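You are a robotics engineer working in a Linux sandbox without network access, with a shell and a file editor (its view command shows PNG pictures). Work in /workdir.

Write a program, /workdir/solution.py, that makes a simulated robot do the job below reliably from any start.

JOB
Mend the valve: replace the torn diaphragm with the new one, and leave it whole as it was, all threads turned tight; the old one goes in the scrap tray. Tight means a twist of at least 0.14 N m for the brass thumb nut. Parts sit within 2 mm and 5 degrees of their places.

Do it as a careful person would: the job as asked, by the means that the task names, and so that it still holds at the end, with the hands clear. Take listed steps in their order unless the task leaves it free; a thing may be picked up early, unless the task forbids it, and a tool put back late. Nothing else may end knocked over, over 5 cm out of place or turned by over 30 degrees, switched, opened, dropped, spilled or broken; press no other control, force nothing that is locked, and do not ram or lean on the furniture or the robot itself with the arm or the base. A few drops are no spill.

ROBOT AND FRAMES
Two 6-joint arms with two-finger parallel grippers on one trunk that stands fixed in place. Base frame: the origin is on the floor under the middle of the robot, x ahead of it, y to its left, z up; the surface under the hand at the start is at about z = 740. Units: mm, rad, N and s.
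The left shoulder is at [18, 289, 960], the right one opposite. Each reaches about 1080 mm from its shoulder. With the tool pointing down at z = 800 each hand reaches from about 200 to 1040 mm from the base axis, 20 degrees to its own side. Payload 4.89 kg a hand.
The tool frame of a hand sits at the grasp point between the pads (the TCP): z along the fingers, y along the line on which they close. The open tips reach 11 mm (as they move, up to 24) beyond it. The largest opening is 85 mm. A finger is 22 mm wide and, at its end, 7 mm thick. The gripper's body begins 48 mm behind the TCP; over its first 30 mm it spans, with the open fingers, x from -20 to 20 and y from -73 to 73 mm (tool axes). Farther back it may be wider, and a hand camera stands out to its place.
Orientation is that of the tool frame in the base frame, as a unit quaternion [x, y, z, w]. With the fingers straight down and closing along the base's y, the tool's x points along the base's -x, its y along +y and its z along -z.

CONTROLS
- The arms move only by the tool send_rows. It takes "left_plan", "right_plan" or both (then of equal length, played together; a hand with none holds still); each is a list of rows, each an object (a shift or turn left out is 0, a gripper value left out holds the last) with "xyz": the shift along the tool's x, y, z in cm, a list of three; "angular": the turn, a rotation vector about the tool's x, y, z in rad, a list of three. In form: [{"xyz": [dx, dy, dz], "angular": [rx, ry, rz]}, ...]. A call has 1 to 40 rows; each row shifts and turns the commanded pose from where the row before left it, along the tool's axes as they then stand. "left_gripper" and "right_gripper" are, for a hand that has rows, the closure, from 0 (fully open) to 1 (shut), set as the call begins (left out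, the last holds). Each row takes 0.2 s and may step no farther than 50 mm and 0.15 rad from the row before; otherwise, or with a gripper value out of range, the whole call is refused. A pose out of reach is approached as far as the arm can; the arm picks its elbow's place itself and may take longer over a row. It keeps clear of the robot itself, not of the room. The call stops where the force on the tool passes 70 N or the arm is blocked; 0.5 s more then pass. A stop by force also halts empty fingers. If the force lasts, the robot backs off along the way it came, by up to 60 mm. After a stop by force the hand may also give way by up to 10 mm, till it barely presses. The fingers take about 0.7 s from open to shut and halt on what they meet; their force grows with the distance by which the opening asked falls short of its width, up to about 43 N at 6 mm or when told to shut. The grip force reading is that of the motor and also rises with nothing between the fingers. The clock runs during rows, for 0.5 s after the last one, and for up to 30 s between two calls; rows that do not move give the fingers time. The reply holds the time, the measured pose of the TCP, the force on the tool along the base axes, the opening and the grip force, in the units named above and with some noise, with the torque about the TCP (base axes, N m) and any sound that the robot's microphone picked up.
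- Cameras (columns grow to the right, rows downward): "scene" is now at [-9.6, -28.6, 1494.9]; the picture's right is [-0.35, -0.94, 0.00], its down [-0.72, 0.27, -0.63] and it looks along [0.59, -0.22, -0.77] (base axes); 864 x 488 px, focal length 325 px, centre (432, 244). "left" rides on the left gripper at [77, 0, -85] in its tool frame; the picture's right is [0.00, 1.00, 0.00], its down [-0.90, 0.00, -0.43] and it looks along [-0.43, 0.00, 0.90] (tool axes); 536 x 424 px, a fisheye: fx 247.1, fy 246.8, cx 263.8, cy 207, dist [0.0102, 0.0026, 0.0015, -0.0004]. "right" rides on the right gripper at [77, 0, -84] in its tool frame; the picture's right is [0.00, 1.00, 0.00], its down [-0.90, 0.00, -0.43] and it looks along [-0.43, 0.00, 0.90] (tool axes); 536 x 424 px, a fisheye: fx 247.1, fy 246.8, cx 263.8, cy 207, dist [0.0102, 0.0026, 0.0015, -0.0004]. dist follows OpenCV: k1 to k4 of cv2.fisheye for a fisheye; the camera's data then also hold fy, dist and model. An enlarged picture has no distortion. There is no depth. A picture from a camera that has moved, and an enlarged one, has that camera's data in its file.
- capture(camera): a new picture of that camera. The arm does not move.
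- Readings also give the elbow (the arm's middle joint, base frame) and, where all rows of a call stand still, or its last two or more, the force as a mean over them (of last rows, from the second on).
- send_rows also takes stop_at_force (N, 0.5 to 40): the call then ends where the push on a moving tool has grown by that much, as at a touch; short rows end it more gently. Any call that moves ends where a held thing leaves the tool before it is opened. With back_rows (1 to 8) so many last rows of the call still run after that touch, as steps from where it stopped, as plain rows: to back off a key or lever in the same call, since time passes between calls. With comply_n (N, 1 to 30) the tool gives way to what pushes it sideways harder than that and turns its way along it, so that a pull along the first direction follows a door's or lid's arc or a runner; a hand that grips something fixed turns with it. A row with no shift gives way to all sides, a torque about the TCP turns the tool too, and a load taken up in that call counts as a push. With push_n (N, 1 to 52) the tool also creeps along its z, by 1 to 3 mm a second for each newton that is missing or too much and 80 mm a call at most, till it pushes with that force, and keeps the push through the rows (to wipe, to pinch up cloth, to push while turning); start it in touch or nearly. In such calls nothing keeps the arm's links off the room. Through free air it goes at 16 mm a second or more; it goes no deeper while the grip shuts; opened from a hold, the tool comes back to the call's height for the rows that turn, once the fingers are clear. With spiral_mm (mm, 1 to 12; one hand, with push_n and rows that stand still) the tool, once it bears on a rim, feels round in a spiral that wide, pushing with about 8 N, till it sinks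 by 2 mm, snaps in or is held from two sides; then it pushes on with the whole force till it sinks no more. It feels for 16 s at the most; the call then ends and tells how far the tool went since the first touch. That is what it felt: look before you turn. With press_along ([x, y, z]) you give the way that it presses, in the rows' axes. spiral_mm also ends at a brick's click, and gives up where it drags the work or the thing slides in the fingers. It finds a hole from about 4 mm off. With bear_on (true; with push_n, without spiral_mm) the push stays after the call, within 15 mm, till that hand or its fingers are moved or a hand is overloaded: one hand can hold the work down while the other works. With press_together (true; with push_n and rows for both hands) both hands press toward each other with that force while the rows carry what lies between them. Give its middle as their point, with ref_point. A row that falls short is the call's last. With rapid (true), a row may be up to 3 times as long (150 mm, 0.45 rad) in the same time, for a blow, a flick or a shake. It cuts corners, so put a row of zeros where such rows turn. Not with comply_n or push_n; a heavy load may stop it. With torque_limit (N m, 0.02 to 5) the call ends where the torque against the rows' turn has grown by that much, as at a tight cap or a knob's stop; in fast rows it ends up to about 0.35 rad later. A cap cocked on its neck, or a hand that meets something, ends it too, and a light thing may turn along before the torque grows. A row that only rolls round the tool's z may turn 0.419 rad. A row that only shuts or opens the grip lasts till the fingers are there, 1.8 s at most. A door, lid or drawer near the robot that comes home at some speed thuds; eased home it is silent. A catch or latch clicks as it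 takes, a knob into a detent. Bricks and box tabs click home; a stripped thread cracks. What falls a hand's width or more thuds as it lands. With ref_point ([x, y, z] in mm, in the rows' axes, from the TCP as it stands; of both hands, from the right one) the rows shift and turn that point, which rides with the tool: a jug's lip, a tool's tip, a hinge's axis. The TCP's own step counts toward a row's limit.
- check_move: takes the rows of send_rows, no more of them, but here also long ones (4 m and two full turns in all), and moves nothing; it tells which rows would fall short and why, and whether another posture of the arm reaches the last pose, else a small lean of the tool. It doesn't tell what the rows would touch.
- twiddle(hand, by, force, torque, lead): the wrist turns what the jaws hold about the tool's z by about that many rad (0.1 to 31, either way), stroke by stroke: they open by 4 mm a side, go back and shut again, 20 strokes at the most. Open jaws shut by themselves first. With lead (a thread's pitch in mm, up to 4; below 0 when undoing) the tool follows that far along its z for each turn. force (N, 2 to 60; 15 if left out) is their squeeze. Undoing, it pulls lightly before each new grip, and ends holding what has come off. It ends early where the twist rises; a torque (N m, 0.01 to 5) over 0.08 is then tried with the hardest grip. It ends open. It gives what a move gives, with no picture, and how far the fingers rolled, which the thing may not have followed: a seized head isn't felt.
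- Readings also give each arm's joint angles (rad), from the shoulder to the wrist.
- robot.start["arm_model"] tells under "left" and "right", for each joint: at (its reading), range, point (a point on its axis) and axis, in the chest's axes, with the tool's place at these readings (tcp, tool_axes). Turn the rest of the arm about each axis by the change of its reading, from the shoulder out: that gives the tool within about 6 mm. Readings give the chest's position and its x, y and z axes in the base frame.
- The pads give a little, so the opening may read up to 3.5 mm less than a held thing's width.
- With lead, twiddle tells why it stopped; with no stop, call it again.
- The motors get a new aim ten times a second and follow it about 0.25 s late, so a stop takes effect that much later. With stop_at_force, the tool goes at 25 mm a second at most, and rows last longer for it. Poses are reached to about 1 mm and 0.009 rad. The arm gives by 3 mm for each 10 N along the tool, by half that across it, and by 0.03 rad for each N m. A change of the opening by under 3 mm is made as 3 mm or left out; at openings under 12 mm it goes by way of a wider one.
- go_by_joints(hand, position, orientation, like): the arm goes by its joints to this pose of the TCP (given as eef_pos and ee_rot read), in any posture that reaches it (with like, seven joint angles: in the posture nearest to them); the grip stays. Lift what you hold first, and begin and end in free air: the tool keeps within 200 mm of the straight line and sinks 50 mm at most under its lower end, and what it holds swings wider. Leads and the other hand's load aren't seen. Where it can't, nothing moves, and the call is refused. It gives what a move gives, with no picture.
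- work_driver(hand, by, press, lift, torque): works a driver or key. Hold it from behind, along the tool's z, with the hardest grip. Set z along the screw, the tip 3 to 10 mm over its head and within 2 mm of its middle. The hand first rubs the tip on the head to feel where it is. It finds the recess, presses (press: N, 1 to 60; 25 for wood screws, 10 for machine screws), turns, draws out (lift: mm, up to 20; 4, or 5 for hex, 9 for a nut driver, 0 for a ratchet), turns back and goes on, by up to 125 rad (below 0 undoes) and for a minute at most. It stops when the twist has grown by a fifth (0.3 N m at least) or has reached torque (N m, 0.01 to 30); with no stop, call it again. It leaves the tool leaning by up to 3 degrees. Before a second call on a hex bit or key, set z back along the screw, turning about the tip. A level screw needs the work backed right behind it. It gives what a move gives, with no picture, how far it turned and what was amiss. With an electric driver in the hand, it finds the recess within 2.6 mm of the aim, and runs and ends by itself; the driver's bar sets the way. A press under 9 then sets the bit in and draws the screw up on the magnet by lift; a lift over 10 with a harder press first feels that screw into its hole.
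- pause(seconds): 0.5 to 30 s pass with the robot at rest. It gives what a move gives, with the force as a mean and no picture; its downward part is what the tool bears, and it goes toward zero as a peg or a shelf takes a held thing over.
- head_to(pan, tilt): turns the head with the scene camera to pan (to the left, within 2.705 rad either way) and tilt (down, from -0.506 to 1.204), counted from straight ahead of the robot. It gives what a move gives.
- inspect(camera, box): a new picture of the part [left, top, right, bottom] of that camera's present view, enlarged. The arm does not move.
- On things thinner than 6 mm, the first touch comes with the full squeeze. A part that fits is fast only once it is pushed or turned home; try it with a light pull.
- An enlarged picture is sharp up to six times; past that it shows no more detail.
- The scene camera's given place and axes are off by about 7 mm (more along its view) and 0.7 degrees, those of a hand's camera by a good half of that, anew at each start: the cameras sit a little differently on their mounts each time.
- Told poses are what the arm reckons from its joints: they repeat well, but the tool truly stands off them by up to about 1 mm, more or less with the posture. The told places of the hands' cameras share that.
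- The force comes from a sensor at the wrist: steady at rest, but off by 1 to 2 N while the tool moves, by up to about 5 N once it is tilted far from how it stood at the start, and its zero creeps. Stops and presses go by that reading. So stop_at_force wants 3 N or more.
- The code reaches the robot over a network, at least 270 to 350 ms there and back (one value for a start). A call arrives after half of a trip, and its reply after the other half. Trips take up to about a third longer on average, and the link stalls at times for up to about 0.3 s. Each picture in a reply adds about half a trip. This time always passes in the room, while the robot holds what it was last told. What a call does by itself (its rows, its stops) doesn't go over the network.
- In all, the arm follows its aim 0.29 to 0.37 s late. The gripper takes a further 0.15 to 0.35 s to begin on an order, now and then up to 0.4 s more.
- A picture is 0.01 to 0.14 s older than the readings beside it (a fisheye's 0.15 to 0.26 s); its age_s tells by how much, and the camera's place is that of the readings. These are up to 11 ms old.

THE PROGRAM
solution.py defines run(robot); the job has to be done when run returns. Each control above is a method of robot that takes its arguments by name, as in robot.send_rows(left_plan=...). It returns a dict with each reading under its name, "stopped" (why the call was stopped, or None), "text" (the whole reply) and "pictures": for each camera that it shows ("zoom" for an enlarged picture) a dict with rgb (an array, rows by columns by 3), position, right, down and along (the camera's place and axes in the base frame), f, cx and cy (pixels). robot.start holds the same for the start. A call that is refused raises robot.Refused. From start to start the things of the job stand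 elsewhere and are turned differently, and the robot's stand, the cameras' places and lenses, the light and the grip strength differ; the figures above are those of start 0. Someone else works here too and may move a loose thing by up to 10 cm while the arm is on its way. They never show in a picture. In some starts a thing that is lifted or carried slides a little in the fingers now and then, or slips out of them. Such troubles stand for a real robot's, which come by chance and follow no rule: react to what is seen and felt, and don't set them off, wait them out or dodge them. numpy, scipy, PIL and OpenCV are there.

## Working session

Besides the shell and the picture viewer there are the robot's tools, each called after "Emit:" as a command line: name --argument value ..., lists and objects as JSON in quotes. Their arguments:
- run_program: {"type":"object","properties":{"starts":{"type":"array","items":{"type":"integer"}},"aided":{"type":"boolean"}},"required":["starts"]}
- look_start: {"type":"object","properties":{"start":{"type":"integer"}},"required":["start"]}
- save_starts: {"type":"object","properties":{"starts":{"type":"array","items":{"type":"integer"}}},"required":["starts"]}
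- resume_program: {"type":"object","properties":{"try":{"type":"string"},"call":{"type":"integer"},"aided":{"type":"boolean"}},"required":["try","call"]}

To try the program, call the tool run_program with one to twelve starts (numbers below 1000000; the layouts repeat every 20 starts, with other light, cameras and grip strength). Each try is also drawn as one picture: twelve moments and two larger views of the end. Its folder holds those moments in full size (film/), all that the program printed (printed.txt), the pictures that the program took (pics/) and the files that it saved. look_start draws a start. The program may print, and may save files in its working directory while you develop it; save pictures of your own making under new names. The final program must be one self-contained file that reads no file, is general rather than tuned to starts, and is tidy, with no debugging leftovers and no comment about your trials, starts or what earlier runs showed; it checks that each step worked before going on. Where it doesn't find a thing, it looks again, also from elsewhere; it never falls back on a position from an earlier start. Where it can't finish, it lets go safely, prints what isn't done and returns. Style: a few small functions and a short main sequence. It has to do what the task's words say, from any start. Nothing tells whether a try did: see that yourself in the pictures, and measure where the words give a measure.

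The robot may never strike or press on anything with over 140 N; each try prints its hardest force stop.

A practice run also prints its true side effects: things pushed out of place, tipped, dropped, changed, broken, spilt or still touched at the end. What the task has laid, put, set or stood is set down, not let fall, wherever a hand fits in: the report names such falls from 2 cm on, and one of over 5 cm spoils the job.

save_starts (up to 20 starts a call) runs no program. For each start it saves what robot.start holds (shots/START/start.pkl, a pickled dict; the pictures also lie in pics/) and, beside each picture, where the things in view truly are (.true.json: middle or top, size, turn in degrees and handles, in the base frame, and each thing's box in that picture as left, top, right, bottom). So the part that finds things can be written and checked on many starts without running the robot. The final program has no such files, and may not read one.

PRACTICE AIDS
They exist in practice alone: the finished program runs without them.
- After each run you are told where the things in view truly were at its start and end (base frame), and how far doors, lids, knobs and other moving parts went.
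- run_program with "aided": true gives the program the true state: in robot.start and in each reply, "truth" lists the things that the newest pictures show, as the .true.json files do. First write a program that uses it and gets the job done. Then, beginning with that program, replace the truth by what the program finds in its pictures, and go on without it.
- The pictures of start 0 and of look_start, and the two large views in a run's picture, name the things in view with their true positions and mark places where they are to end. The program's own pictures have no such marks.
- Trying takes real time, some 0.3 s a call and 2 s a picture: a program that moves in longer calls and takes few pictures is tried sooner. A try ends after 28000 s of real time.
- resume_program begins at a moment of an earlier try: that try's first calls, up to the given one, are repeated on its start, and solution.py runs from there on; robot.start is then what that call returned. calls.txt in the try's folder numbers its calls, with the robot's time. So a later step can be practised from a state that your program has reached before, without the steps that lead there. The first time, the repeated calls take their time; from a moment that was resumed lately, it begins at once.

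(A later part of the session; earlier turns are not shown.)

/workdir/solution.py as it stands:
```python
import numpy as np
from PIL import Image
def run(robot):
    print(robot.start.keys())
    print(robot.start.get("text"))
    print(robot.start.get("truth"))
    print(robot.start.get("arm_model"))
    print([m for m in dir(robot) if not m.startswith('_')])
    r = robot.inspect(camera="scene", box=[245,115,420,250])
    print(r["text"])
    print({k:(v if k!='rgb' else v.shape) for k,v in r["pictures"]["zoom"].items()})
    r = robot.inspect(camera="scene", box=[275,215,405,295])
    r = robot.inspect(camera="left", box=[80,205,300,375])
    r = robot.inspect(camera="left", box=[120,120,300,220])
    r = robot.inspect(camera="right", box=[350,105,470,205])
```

View /workdir/pics/sheet0.png

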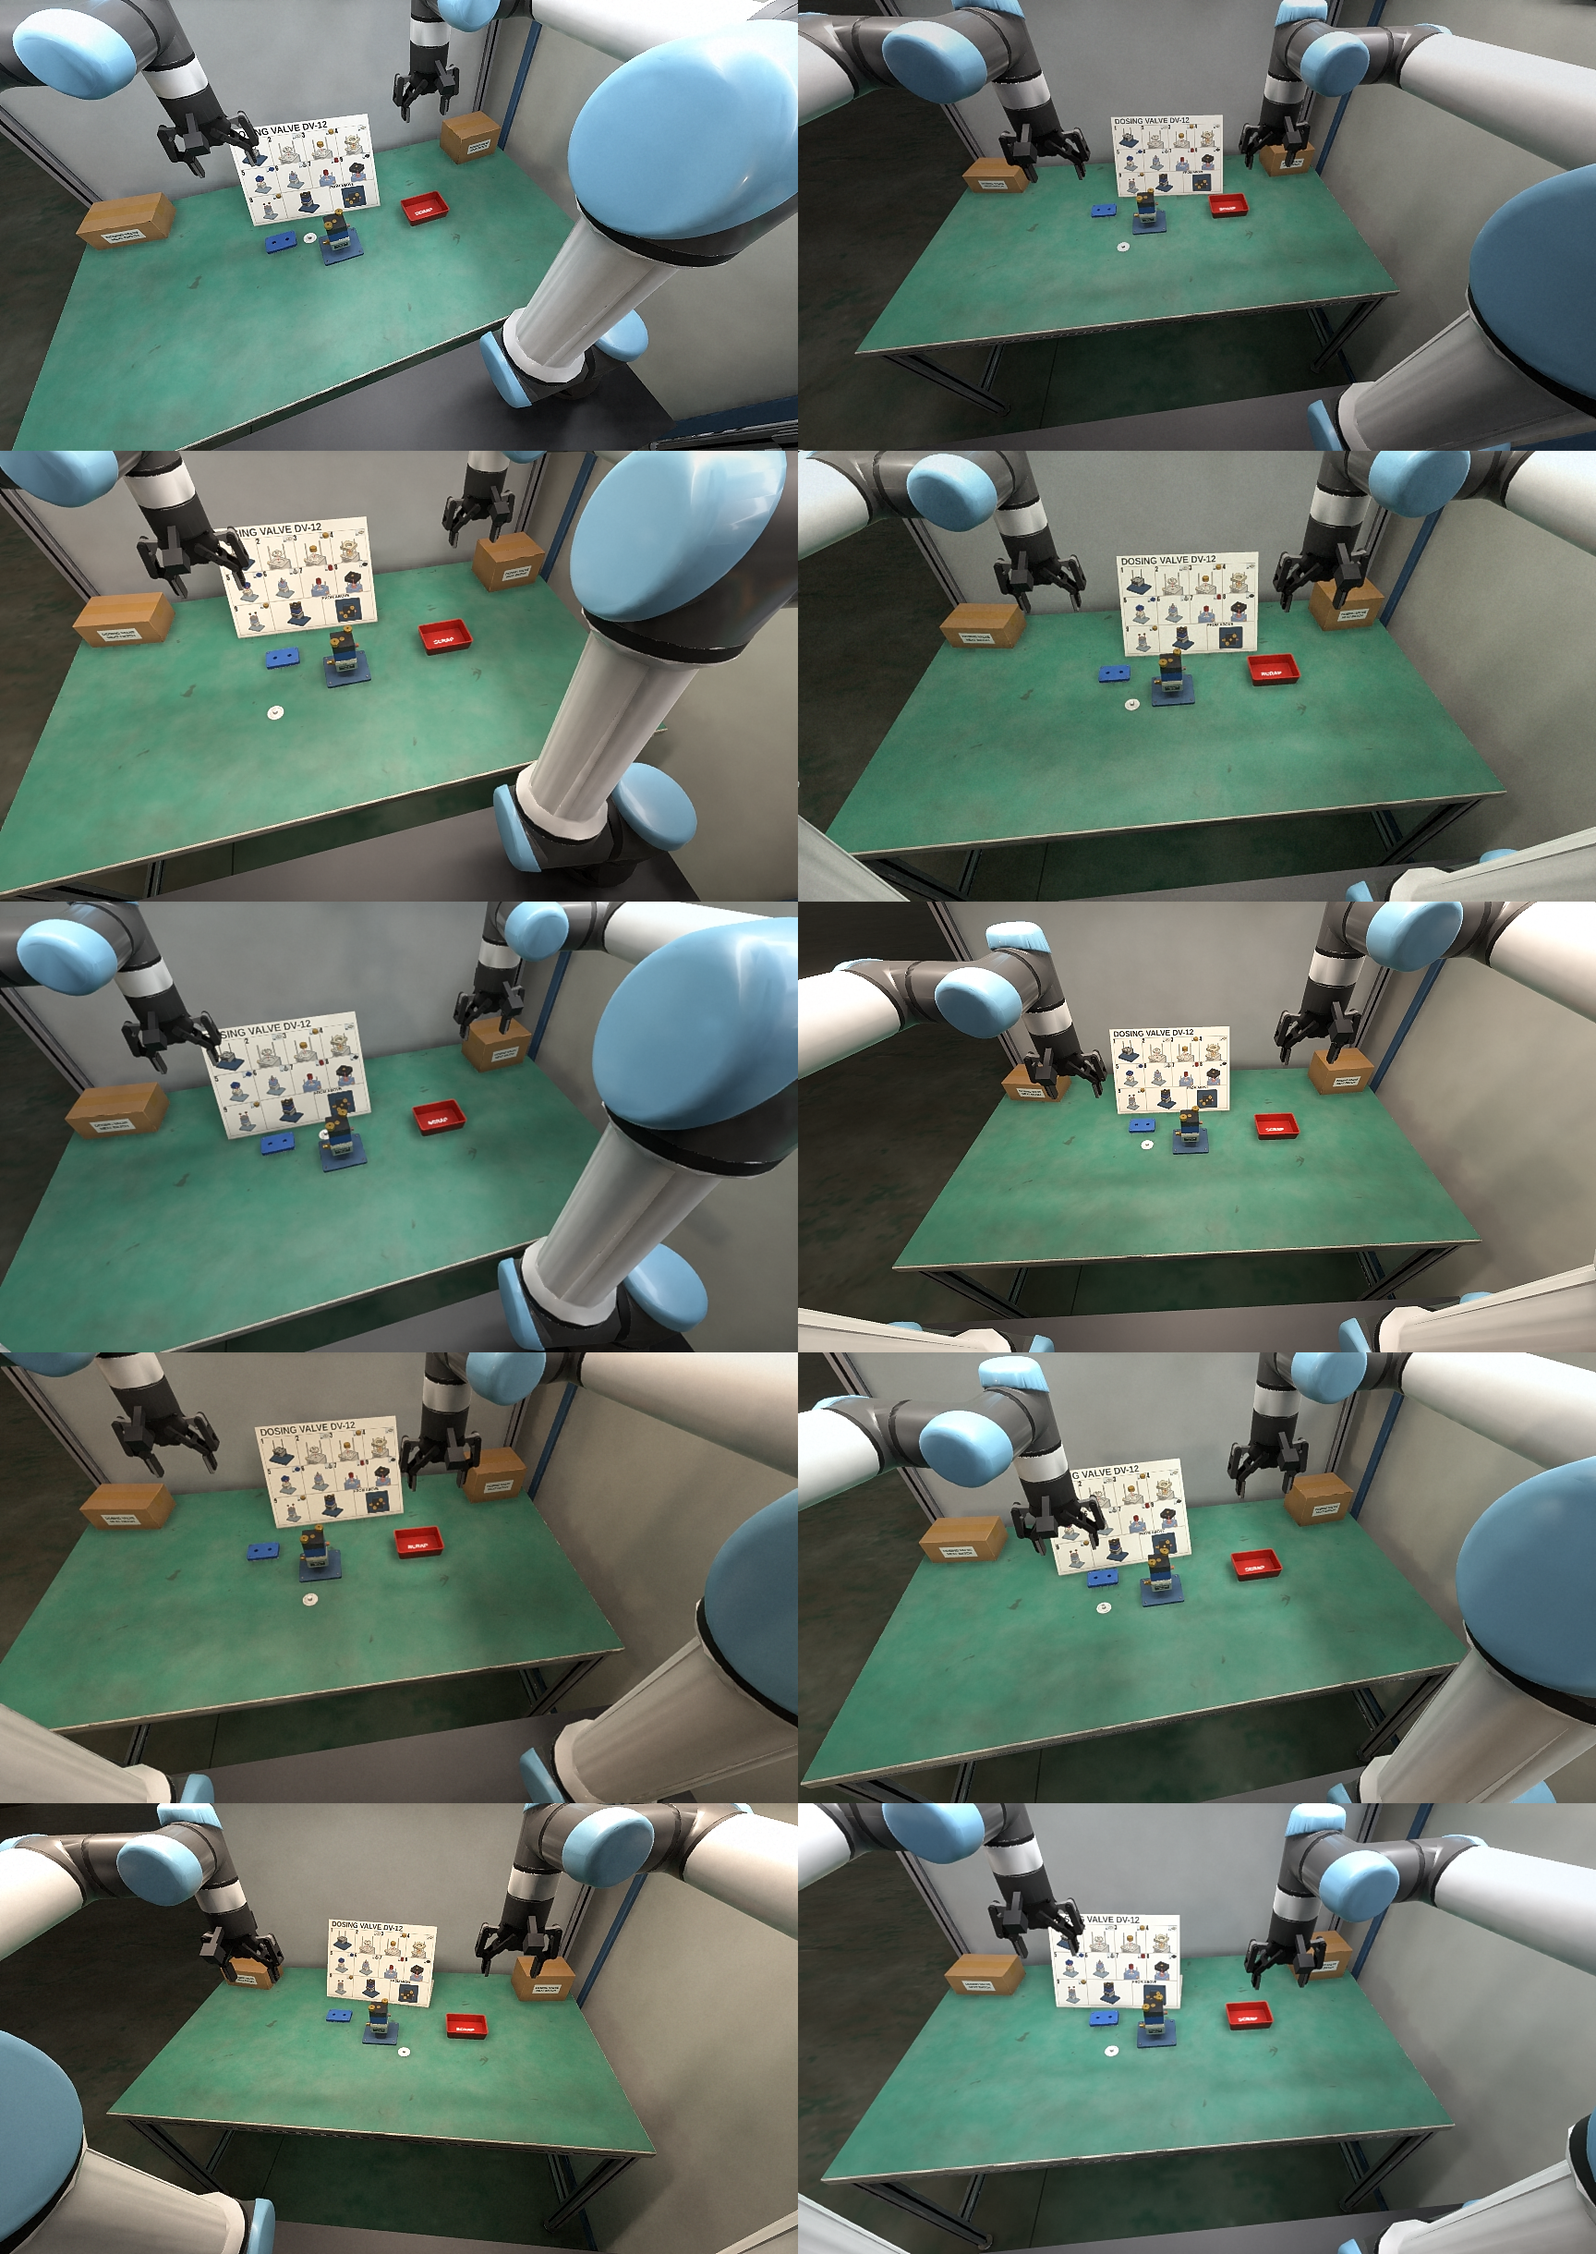

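View /workdir/pics/sheet1.png

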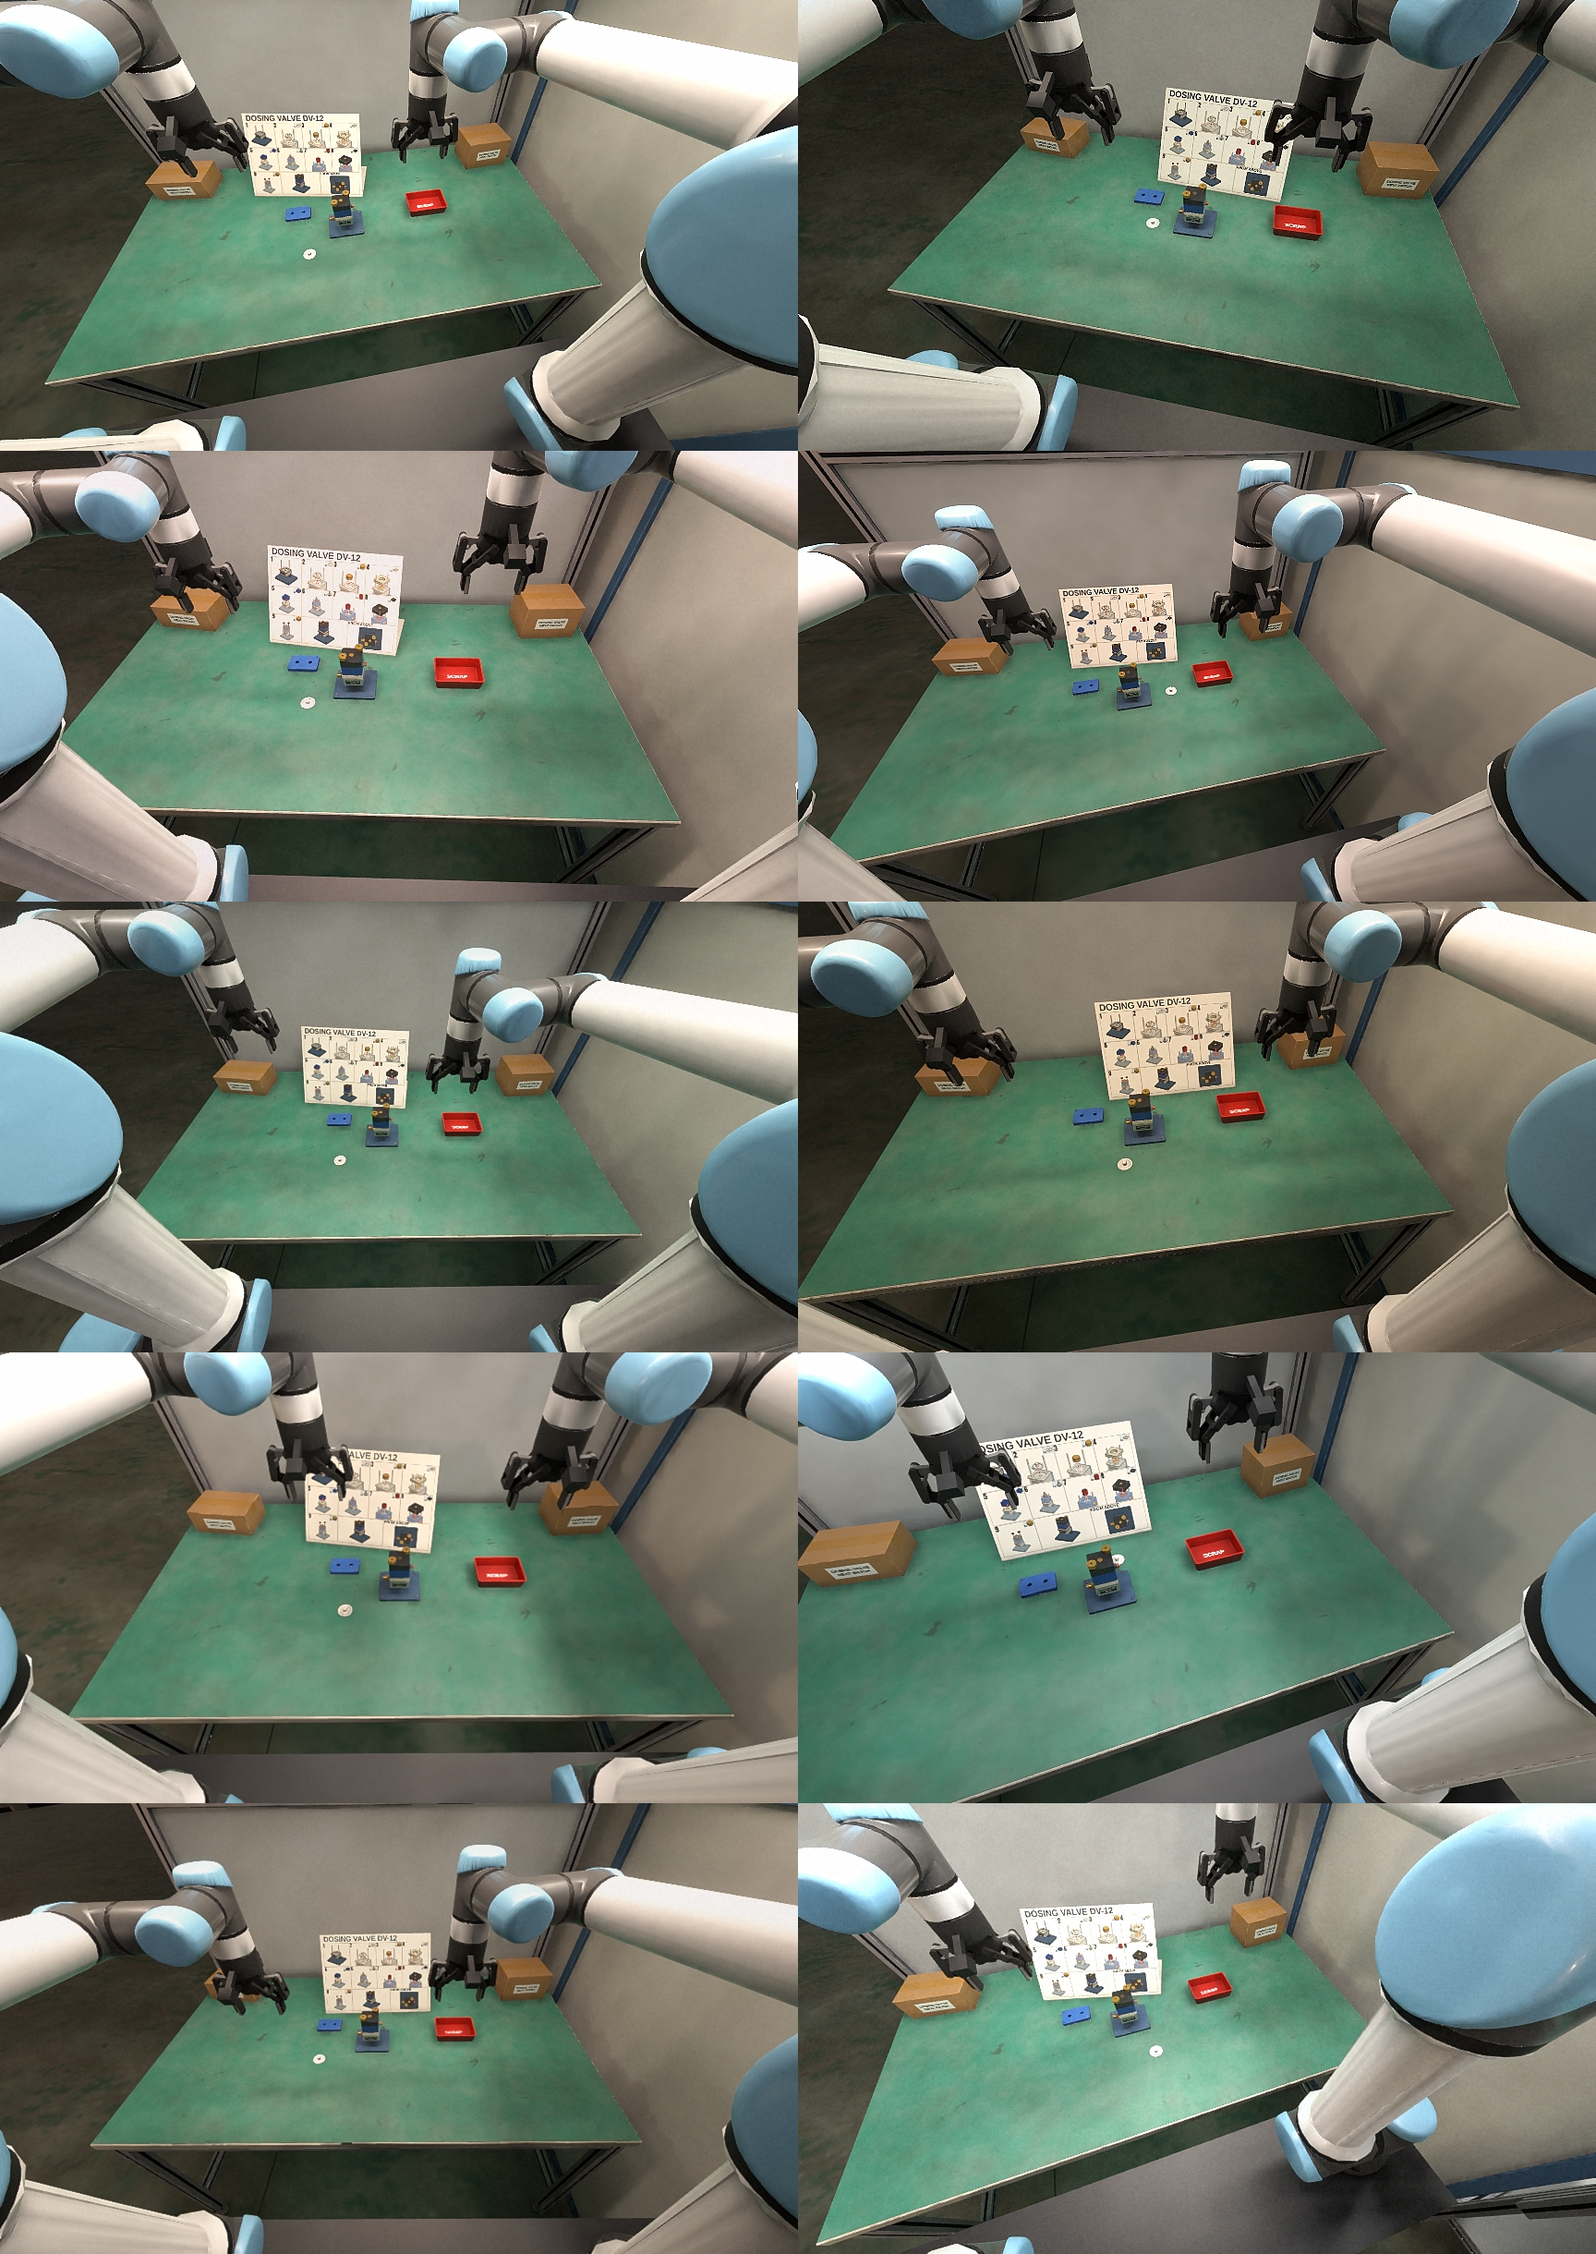

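```bash
mkdir -p /workdir/dev; cd /workdir; cat > dev/lib0.py <<'EOF'
import numpy as np, time
from scipy.spatial.transform import Rotation as Rot
np.set_printoptions(precision=2, suppress=True, linewidth=200)
def down(yaw=0.0):
    return Rot.from_euler('z', yaw).as_matrix() @ np.diag([-1.0, 1.0, -1.0])
class Arm:
    def __init__(s, robot, hand):
        s.robot, s.hand, s.last = robot, hand, robot.start
        s.truth = {}
    def get(s, k): return s.last[s.hand + '_' + k]
    @property
    def pos(s): return np.array(s.get('eef_pos'), float)
    @property
    def rot(s): return Rot.from_quat(s.get('ee_rot')).as_matrix()
    def note(s, r, tag=''):
        s.last = r
        e = Rot.from_matrix(s.rot @ down().T).as_rotvec()
        print(f"{tag} t={r['clock']} pos={s.pos} rv={np.degrees(e)} F={s.get('contact_force')} M={s.get('moment')} open={s.get('opening')} gf={s.get('grip_force')} stop={r['stopped']} pics={list(r.get('pictures',{}))}")
        return r
    def rows(s, rows, width=None, tag='rows', **kw):
        a = {s.hand + '_plan': rows}
        if width is not None: a[s.hand + '_gripper'] = float(np.clip(1 - width / 85, 0, 1))
        return s.note(s.robot.send_rows(**a, **kw), tag)
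    def plan(s, pts, step=40, astep=0.14):
        p, R, out = s.pos, s.rot, []
        for q, Q in pts:
            q = np.array(q, float); Q = R if Q is None else Q
            rv = Rot.from_matrix(R.T @ Q).as_rotvec()
            n = max(1, int(np.ceil(np.linalg.norm(q - p) / step)), int(np.ceil(np.linalg.norm(rv) / astep)))
            d = (q - p) / n
            for i in range(n):
                out.append({'xyz': (R.T @ d / 10).tolist(), 'angular': (rv / n).tolist()})
                R = R @ Rot.from_rotvec(rv / n).as_matrix()
            p = q
        return out
    def go(s, q, Q=None, width=None, step=40, **kw):
        return s.rows(s.plan([(q, Q)], step), width, tag=f'go{np.array(q)}', **kw)
    def path(s, pts, width=None, step=40, **kw):
        return s.rows(s.plan(pts, step), width, tag=f'path{np.array(pts[-1][0])}', **kw)
    def grip(s, width, n=1):
        return s.rows([{}] * n, width, tag=f'grip{width}')
def show_truth(r):
    for t in r.get('truth', []):
        if t['name'] not in ('leaflet', 'scrap', 'scrap tray'):
            print('    ', t['name'], t.get('centre'), t['size'], t['yaw'], t.get('tilt'), t.get('foot_top_z'))
EOF
cat > dev/e1.py <<'EOF'
def run(robot):
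    a = Arm(robot, 'left')
    t0=time.time()
    r = a.go([560, -50, 960], down(0)); print(r['text'], time.time()-t0)
    r = a.go([560, -50, 960], down(0)); print(time.time()-t0)
    a.grip(85)
    r = robot.inspect(camera='left', box=[180,150,350,330]); print(r['text'], time.time()-t0, {k:(v if k!='rgb' else v.shape) for k,v in r["pictures"]["zoom"].items()})
    for w in (60,40,30,20,10,0,35):
        a.grip(w)
    a.go([551,-31,900], down(0))
    a.go([551,-31,900], down(0))
    r = robot.inspect(camera='left', box=[180,190,350,350])
    a.go([551,-31,893], down(0), step=5)
    r = a.note(robot.twiddle(hand='left', by=-6.28, force=30, lead=-1.0)); print(r['text'], time.time()-t0)
    r = robot.capture(camera='left'); show_truth(r)
    r = robot.inspect(camera='left', box=[180,190,350,350])
EOF
cat dev/lib0.py dev/e1.py > solution.py
```

```text
(no output)
```

Emit:
run_program --starts '[0]' --aided true

```text
start 0: the program ran to its end; ended at 60 s after 18 calls; force stops 0; side effects: none; picture: runs/003_start0/film.png
truly, at the start (base frame, mm): new diaphragm middle [648.0, 33.0, 747.0], turned 39.0 degrees; guide plate middle [570.0, -50.0, 816.0], turned -90.0 degrees; air cylinder middle [570.0, -56.0, 837.0], turned -90.0 degrees; valve cover middle [570.0, -50.0, 862.0], turned -90.0 degrees; brass thumb nut middle [551.0, -31.0, 879.0], turned -90.0 degrees; brass thumb nut middle [589.0, -69.0, 879.0], turned -90.0 degrees; scrap top [620.0, -350.0, 744.0], turned -90.0 degrees; scrap tray middle [620.0, -350.0, 757.0], turned -90.0 degrees; leaflet middle [826.0, -26.0, 873.0], turned -98.0 degrees
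truly, at the end (base frame, mm): new diaphragm middle [648.0, 33.0, 747.0], turned 39.0 degrees; guide plate middle [570.0, -50.0, 816.0], turned -90.0 degrees; air cylinder middle [570.0, -56.0, 837.0], turned -90.0 degrees; valve cover middle [570.0, -50.0, 862.0], turned -90.0 degrees; brass thumb nut middle [551.0, -31.0, 880.0], turned -90.0 degrees; brass thumb nut middle [589.0, -69.0, 879.0], turned -90.0 degrees; scrap top [620.0, -350.0, 744.0], turned -90.0 degrees; leaflet middle [826.0, -26.0, 873.0], turned -98.0 degrees; scrap tray middle [620.0, -350.0, 757.0], turned -90.0 degrees
, -0.1, -0.1] M=[0.01, -0.01, 0.0] open=30.3 gf=0.0 stop=None pics=[]
grip20 t=11.3 pos=[560.2 -49.3 960.1] rv=[0. 0. 0.] F=[-0.1, -0.3, -0.1] M=[0.03, -0.01, 0.01] open=20.4 gf=0.0 stop=None pics=[]
grip10 t=12.9 pos=[560.2 -49.3 960.1] rv=[0. 0. 0.] F=[-0.3, -0.3, -0.2] M=[0.04, -0.04, 0.01] open=10.5 gf=0.1 stop=None pics=[]
grip0 t=14.4 pos=[560.2 -49.3 960.1] rv=[0. 0. 0.] F=[0.0, -0.2, -0.1] M=[0.02, 0.0, 0.0] open=0.0 gf=31.1 stop=None pics=[]
grip35 t=16.0 pos=[560.2 -49.3 960.1] rv=[0. 0. 0.] F=[-0.2, -0.3, -0.2] M=[0.03, -0.02, 0.0] open=34.8 gf=0.2 stop=None pics=[]
go[551 -31 900] t=17.3 pos=[550.3 -31.7 899.5] rv=[-0.11  0.    0.  ] F=[-0.2, -0.6, 0.4] M=[0.09, -0.03, 0.02] open=34.8 gf=0.0 stop=None pics=[]
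go[551 -31 900] t=18.4 pos=[551.8 -30.9 900.3] rv=[0. 0. 0.] F=[-0.2, 0.1, -0.2] M=[0.0, -0.04, 0.01] open=34.8 gf=0.0 stop=None pics=[]
go[551 -31 893] t=20.3 pos=[550.8 -31.2 895. ] rv=[-0.23 -0.11  0.  ] F=[-0.7, 0.6, 4.4] M=[-0.04, 0.0, 0.0] open=35.1 gf=0.3 stop=None pics=[]
 t=58.4 pos=[551.1 -31.2 897.3] rv=[-0.46 -0.23 -0.23] F=[-0.2, 0.0, -0.7] M=[0.01, -0.03, -0.01] open=32.4 gf=0.1 stop=None pics=[]
clock: 58.4
left_eef_pos: [551.1, -31.2, 897.3]
left_ee_rot: [0.002, 1.0, -0.004, 0.002]
left_contact_force: [-0.2, 0.0, -0.7]
left_mean force: [-0.25, 0.12, -0.63]
left_moment: [0.01, -0.03, -0.01]
left_opening: 32.4
left_grip_force: 0.1
left_joint angles: [0.539, 0.515, 0.0, 1.567, 2.089, 1.566, 0.534]
left_elbow: [236.2, 307.0, 1329.9]
right_eef_pos: [577.8, -309.8, 1134.7]
right_ee_rot: [0.0, 1.0, 0.0, 0.0]
right_contact_force: [-0.3, 0.0, -0.1]
right_mean force: [-0.11, -0.04, -0.26]
right_moment: [0.01, -0.03, -0.01]
right_opening: 85.2
right_grip_force: 0.0
right_joint angles: [-0.045, 0.047, 0.0, 1.545, 1.592, 1.571, -0.045]
right_elbow: [80.0, -414.1, 1385.0]
chest position: [0.0, -0.1, 960.1]
chest axes: [[1.0, 0.0, 0.0], [0.0, 1.0, 0.0], [0.0, 0.0, 1.0]]
head pan, tilt: [-0.358, 0.885]
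fingers rolled: -6.283
strokes: 4 82.61047983169556
     new diaphragm [648.0, 33.0, 747.0] [40.0, 40.0, 14.0] 39.0 0 [740.0, 754.0]
     guide plate [570.0, -50.0, 816.0] [56.0, 56.0, 12.0] -90.0 0 [810.0, 822.0]
     air cylinder [570.0, -56.0, 837.0] [67.0, 56.0, 30.0] -90.0 0 [822.0, 852.0]
     valve cover [570.0, -50.0, 862.0] [56.0, 56.0, 20.0] -90.0 0 [852.0, 872.0]
     brass thumb nut [551.0, -31.0, 880.0] [22.0, 22.0, 15.0] -90.0 0 [873.0, 888.0]
     brass thumb nut [589.0, -69.0, 879.0] [22.0, 22.0, 15.0] -90.0 0 [872.0, 887.0]
```

```bash
cd /workdir; grep -v "^right_\|^chest\|^head\|^left_" runs/003_start0/printed.txt | head -30; ls runs/003_start0/pics; cat runs/003_start0/calls.txt
```

```text
go[560 -50 960] t=2.2 pos=[559.7 -50.3 960.1] rv=[0.11 0.   0.  ] F=[-0.3, 0.0, 0.1] M=[-0.01, -0.03, 0.0] open=85.2 gf=0.1 stop=None pics=[]
clock: 2.2
left joints allow a turn about the tool's z of: [3.491, -2.443]
go[560 -50 960] t=3.3 pos=[559.7 -50.2 960.1] rv=[0. 0. 0.] F=[0.0, 0.3, 0.2] M=[-0.04, 0.02, 0.0] open=85.2 gf=0.2 stop=None pics=[]
2.213334798812866
grip85 t=4.4 pos=[559.7 -50.2 960.1] rv=[0. 0. 0.] F=[0.0, 0.3, -0.1] M=[-0.03, 0.0, 0.02] open=85.2 gf=0.1 stop=None pics=[]
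2.67 times; it has an f, cx and cy of its own 3.778977394104004 {'position': array([ 482.4,  -50.2, 1045.3]), 'right': array([-0.,  1.,  0.]), 'down': array([0.9 , 0.  , 0.43]), 'along': array([ 0.43,  0.  , -0.9 ]), 'f': 659.8, 'cx': 263.8, 'cy': 161.4, 'age_s': 0.195, 'rgb': (536, 536, 3)}
grip60 t=6.6 pos=[560.2 -49.3 960.1] rv=[0. 0. 0.] F=[-0.2, -0.3, -0.1] M=[0.04, -0.02, 0.0] open=60.3 gf=0.1 stop=None pics=[]
grip40 t=8.4 pos=[560.2 -49.3 960.1] rv=[0. 0. 0.] F=[0.0, -0.2, -0.1] M=[0.02, 0.01, 0.0] open=40.5 gf=0.1 stop=None pics=[]
grip30 t=9.9 pos=[560.2 -49.3 960.1] rv=[0. 0. 0.] F=[-0.2, -0.1, -0.1] M=[0.01, -0.01, 0.0] open=30.3 gf=0.0 stop=None pics=[]
grip20 t=11.3 pos=[560.2 -49.3 960.1] rv=[0. 0. 0.] F=[-0.1, -0.3, -0.1] M=[0.03, -0.01, 0.01] open=20.4 gf=0.0 stop=None pics=[]
grip10 t=12.9 pos=[560.2 -49.3 960.1] rv=[0. 0. 0.] F=[-0.3, -0.3, -0.2] M=[0.04, -0.04, 0.01] open=10.5 gf=0.1 stop=None pics=[]
grip0 t=14.4 pos=[560.2 -49.3 960.1] rv=[0. 0. 0.] F=[0.0, -0.2, -0.1] M=[0.02, 0.0, 0.0] open=0.0 gf=31.1 stop=None pics=[]
grip35 t=16.0 pos=[560.2 -49.3 960.1] rv=[0. 0. 0.] F=[-0.2, -0.3, -0.2] M=[0.03, -0.02, 0.0] open=34.8 gf=0.2 stop=None pics=[]
go[551 -31 900] t=17.3 pos=[550.3 -31.7 899.5] rv=[-0.11  0.    0.  ] F=[-0.2, -0.6, 0.4] M=[0.09, -0.03, 0.02] open=34.8 gf=0.0 stop=None pics=[]
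go[551 -31 900] t=18.4 pos=[551.8 -30.9 900.3] rv=[0. 0. 0.] F=[-0.2, 0.1, -0.2] M=[0.0, -0.04, 0.01] open=34.8 gf=0.0 stop=None pics=[]
go[551 -31 893] t=20.3 pos=[550.8 -31.2 895. ] rv=[-0.23 -0.11  0.  ] F=[-0.7, 0.6, 4.4] M=[-0.04, 0.0, 0.0] open=35.1 gf=0.3 stop=None pics=[]
 t=58.4 pos=[551.1 -31.2 897.3] rv=[-0.46 -0.23 -0.23] F=[-0.2, 0.0, -0.7] M=[0.01, -0.03, -0.01] open=32.4 gf=0.1 stop=None pics=[]
clock: 58.4
fingers rolled: -6.283
strokes: 4 82.61047983169556
     new diaphragm [648.0, 33.0, 747.0] [40.0, 40.0, 14.0] 39.0 0 [740.0, 754.0]
     guide plate [570.0, -50.0, 816.0] [56.0, 56.0, 12.0] -90.0 0 [810.0, 822.0]
     air cylinder [570.0, -56.0, 837.0] [67.0, 56.0, 30.0] -90.0 0 [822.0, 852.0]
     valve cover [570.0, -50.0, 862.0] [56.0, 56.0, 20.0] -90.0 0 [852.0, 872.0]
     brass thumb nut [551.0, -31.0, 880.0] [22.0, 22.0, 15.0] -90.0 0 [873.0, 888.0]
     brass thumb nut [589.0, -69.0, 879.0] [22.0, 22.0, 15.0] -90.0 0 [872.0, 887.0]
000_left.json
000_left.png
000_right.json
000_right.png
000_scene.json
000_scene.png
004_zoom.json
004_zoom.png
017_zoom.json
017_zoom.png
021_left.json
021_left.png
022_zoom.json
022_zoom.png
1 2.2 s send_rows
2 3.3 s send_rows
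3 4.4 s send_rows
4 4.8 s inspect
5 6.6 s send_rows
6 8.4 s send_rows
7 9.9 s send_rows
8 11.3 s send_rows
9 12.9 s send_rows
10 14.4 s send_rows
11 16.0 s send_rows
12 17.3 s send_rows
13 18.4 s send_rows
14 18.8 s inspect
15 20.3 s send_rows
16 58.4 s twiddle
17 58.8 s capture
18 59.2 s inspect
```

```bash
cd /workdir; cat > dev/sheet.py <<'EOF'
import sys
from PIL import Image, ImageDraw
# usage: sheet.py out cols scale files...
out, cols, scale = sys.argv[1], int(sys.argv[2]), float(sys.argv[3])
ims=[Image.open(f).convert('RGB') for f in sys.argv[4:]]
ims=[i.resize((int(i.width*scale),int(i.height*scale)),Image.LANCZOS) if scale!=1 else i for i in ims]
w=max(i.width for i in ims); h=max(i.height for i in ims)
rows=(len(ims)+cols-1)//cols
W=Image.new('RGB',(w*cols,h*rows))
for k,i in enumerate(ims):
    ImageDraw.Draw(i).text((3,3),sys.argv[4+k].split('/')[-1],fill=(255,0,255))
    W.paste(i,((k%cols)*w,(k//cols)*h))
W.save('/workdir/pics/'+out)
EOF
P=runs/003_start0/pics; python3 dev/sheet.py a.png 2 1 $P/004_zoom.png $P/017_zoom.png $P/021_left.png $P/022_zoom.png; cat $P/017_zoom.json
```

```text
{"position": [474.5, -31.0, 985.3], "right": [-0.0006, 1.0, -0.0001], "down": [0.9026, 0.0007, 0.4304], "along": [0.4304, 0.0002, -0.9026], "f": 662.3, "cx": 263.7, "cy": 65.5, "age_s": 0.186}
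```

View /workdir/pics/a.png

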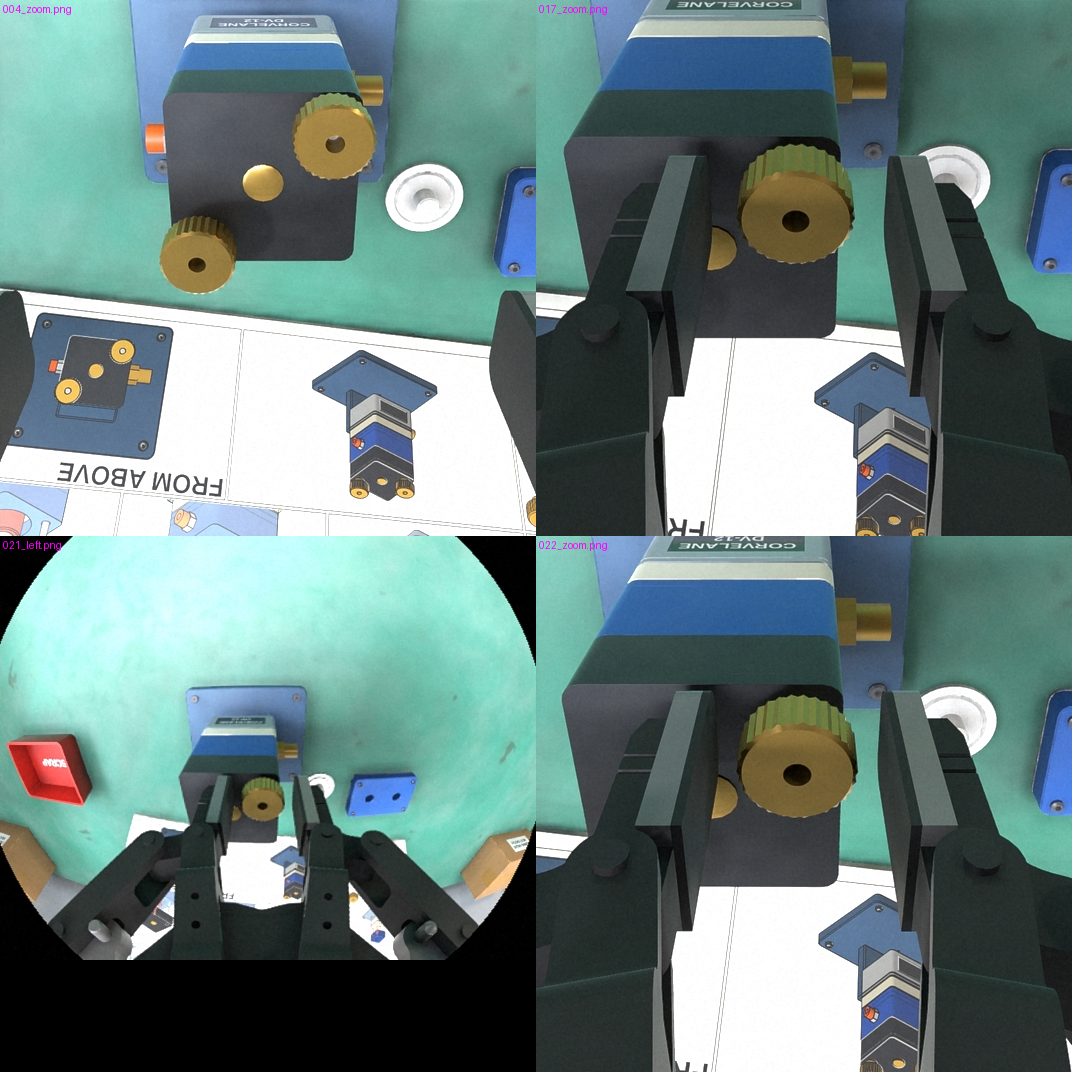

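```bash
cd /workdir; cat > dev/e2.py <<'EOF'
def roll(a, ang, dz=0.0, width=None, **kw):
    n = int(np.ceil(abs(ang)/0.41))
    return a.rows([{'xyz':[0,0,dz/10/n],'angular':[0,0,ang/n]}]*n, width, tag=f'roll{ang:.2f}', **kw)
def run(robot):
    a = Arm(robot, 'left')
    t0=time.time()
    a.go([551,-31,960], down(0), width=34)
    a.go([551,-31,898], down(0))
    roll(a, 3.14)
    z=898
    for k in range(9):
        a.grip(16)
        t=time.time()
        try:
            roll(a, -5.4, -0.86)
        except robot.Refused as e:
            print('refused', e); roll(a,-5.4)
        print('real', time.time()-t)
        p=a.pos
        r=a.rows([{'xyz':[0,0,-0.1]}]*3+[{},{}], tag='pull'); print(r['left_mean force'])
        if abs(r['left_mean force'][2])<2:
            show_truth(robot.capture(camera='left'))
            break
        a.rows([{'xyz':[0,0,0.1]}]*3, tag='back')
        a.grip(32)
        roll(a, 5.4)
        print('total', time.time()-t0)
        r = robot.capture(camera='left'); print([t['foot_top_z'] for t in r['truth'] if 'nut' in t['name']])
    a.go(a.pos+[0,0,30])
    a.go(a.pos,down(0))
    r = robot.inspect(camera='left', box=[180,150,350,320]); show_truth(r)
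EOF
cat dev/lib0.py dev/e2.py > solution.py
```

```text
(no output)
```

Emit:
run_program --starts '[0]' --aided true

```text
start 0: the program ran to its end; ended at 113 s after 52 calls; force stops 0; side effects: dv nut is still touched; picture: runs/004_start0/film.png
truly, at the start (base frame, mm): new diaphragm middle [648.0, 33.0, 747.0], turned 39.0 degrees; guide plate middle [570.0, -50.0, 816.0], turned -90.0 degrees; air cylinder middle [570.0, -56.0, 837.0], turned -90.0 degrees; valve cover middle [570.0, -50.0, 862.0], turned -90.0 degrees; brass thumb nut middle [551.0, -31.0, 879.0], turned -90.0 degrees; brass thumb nut middle [589.0, -69.0, 879.0], turned -90.0 degrees; scrap top [620.0, -350.0, 744.0], turned -90.0 degrees; scrap tray middle [620.0, -350.0, 757.0], turned -90.0 degrees; leaflet middle [826.0, -26.0, 873.0], turned -98.0 degrees
truly, at the end (base frame, mm): new diaphragm middle [648.0, 33.0, 747.0], turned 39.0 degrees; guide plate middle [570.0, -50.0, 816.0], turned -90.0 degrees; air cylinder middle [570.0, -56.0, 837.0], turned -90.0 degrees; valve cover middle [570.0, -50.0, 862.0], turned -90.0 degrees; brass thumb nut middle [552.0, -31.0, 917.0], turned 158.0 degrees; brass thumb nut middle [589.0, -69.0, 879.0], turned -90.0 degrees; scrap top [620.0, -350.0, 744.0], turned -90.0 degrees; leaflet middle [826.0, -26.0, 873.0], turned -98.0 degrees; scrap tray middle [620.0, -350.0, 757.0], turned -90.0 degrees
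.02, 0.03] open=20.4 gf=24.6 stop=None pics=[]
real 6.83902907371521
pull t=90.5 pos=[551.2 -31.4 905.3] rv=[  0.     0.29 129.33] F=[-0.3, -0.4, -12.8] M=[0.02, 0.0, 0.02] open=20.4 gf=24.6 stop=None pics=[]
[0.2, -0.51, -12.33]
back t=92.1 pos=[551.2 -31.4 905.3] rv=[  0.     0.29 129.33] F=[-1.5, 0.3, -5.1] M=[0.03, 0.01, 0.03] open=20.4 gf=24.9 stop=None pics=[]
grip32 t=94.9 pos=[551.1 -31.6 904.2] rv=[  0.     0.29 129.33] F=[-0.3, -0.1, -0.6] M=[0.02, -0.03, 0.01] open=31.5 gf=0.1 stop=None pics=[]
roll5.40 t=98.7 pos=[551.4 -31.  906.6] rv=[  -0.      0.18 -180.  ] F=[-0.2, -0.1, -0.4] M=[0.0, -0.03, -0.01] open=31.5 gf=0.0 stop=None pics=[]
total 133.70336198806763
[[876.0, 891.0], [872.0, 887.0]]
grip16 t=100.8 pos=[551.5 -31.2 906.7] rv=[  -0.      0.18 -179.77] F=[-0.2, 0.2, -0.7] M=[-0.05, -0.04, 0.0] open=20.4 gf=24.5 stop=None pics=[]
roll-5.40 t=104.5 pos=[551.3 -31.  907.6] rv=[ -0.29   0.29 129.43] F=[-0.2, 0.3, -0.7] M=[-0.03, -0.03, 0.0] open=20.4 gf=25.0 stop=None pics=[]
real 6.024062871932983
pull t=106.5 pos=[551.1 -31.1 910.2] rv=[ -0.29   0.29 129.33] F=[-0.5, -0.2, -0.8] M=[0.02, -0.07, -0.01] open=20.4 gf=24.5 stop=None pics=[]
[-0.46, -0.1, -0.85]
     new diaphragm [648.0, 33.0, 747.0] [40.0, 40.0, 14.0] 39.0 0 [740.0, 754.0]
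     guide plate [570.0, -50.0, 816.0] [56.0, 56.0, 12.0] -90.0 0 [810.0, 822.0]
     air cylinder [570.0, -56.0, 837.0] [67.0, 56.0, 30.0] -90.0 0 [822.0, 852.0]
     valve cover [570.0, -50.0, 862.0] [56.0, 56.0, 20.0] -90.0 0 [852.0, 872.0]
     brass thumb nut [551.0, -31.0, 887.0] [22.0, 22.0, 15.0] -73.0 0 [880.0, 895.0]
     brass thumb nut [589.0, -69.0, 879.0] [22.0, 22.0, 15.0] -90.0 0 [872.0, 887.0]
go[551.1 -31.1 940.2] t=108.0 pos=[551.2 -31.1 940.8] rv=[ -0.14   0.14 129.33] F=[-0.3, 0.1, -1.4] M=[-0.02, -0.05, -0.01] open=20.4 gf=25.2 stop=None pics=[]
go[551.2 -31.1 940.8] t=112.3 pos=[551.  -31.4 940.5] rv=[-0.11 -0.11  0.34] F=[-0.2, 0.2, -0.9] M=[-0.04, -0.03, 0.0] open=20.4 gf=25.2 stop=None pics=[]
     new diaphragm [648.0, 33.0, 747.0] [40.0, 40.0, 14.0] 39.0 0 [740.0, 754.0]
     guide plate [570.0, -50.0, 816.0] [56.0, 56.0, 12.0] -90.0 0 [810.0, 822.0]
     air cylinder [570.0, -56.0, 837.0] [67.0, 56.0, 30.0] -90.0 0 [822.0, 852.0]
     valve cover [570.0, -50.0, 862.0] [56.0, 56.0, 20.0] -90.0 0 [852.0, 872.0]
     brass thumb nut [552.0, -31.0, 917.0] [22.0, 22.0, 15.0] 158.0 0 [910.0, 925.0]
     brass thumb nut [589.0, -69.0, 879.0] [22.0, 22.0, 15.0] -90.0 0 [872.0, 887.0]
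```

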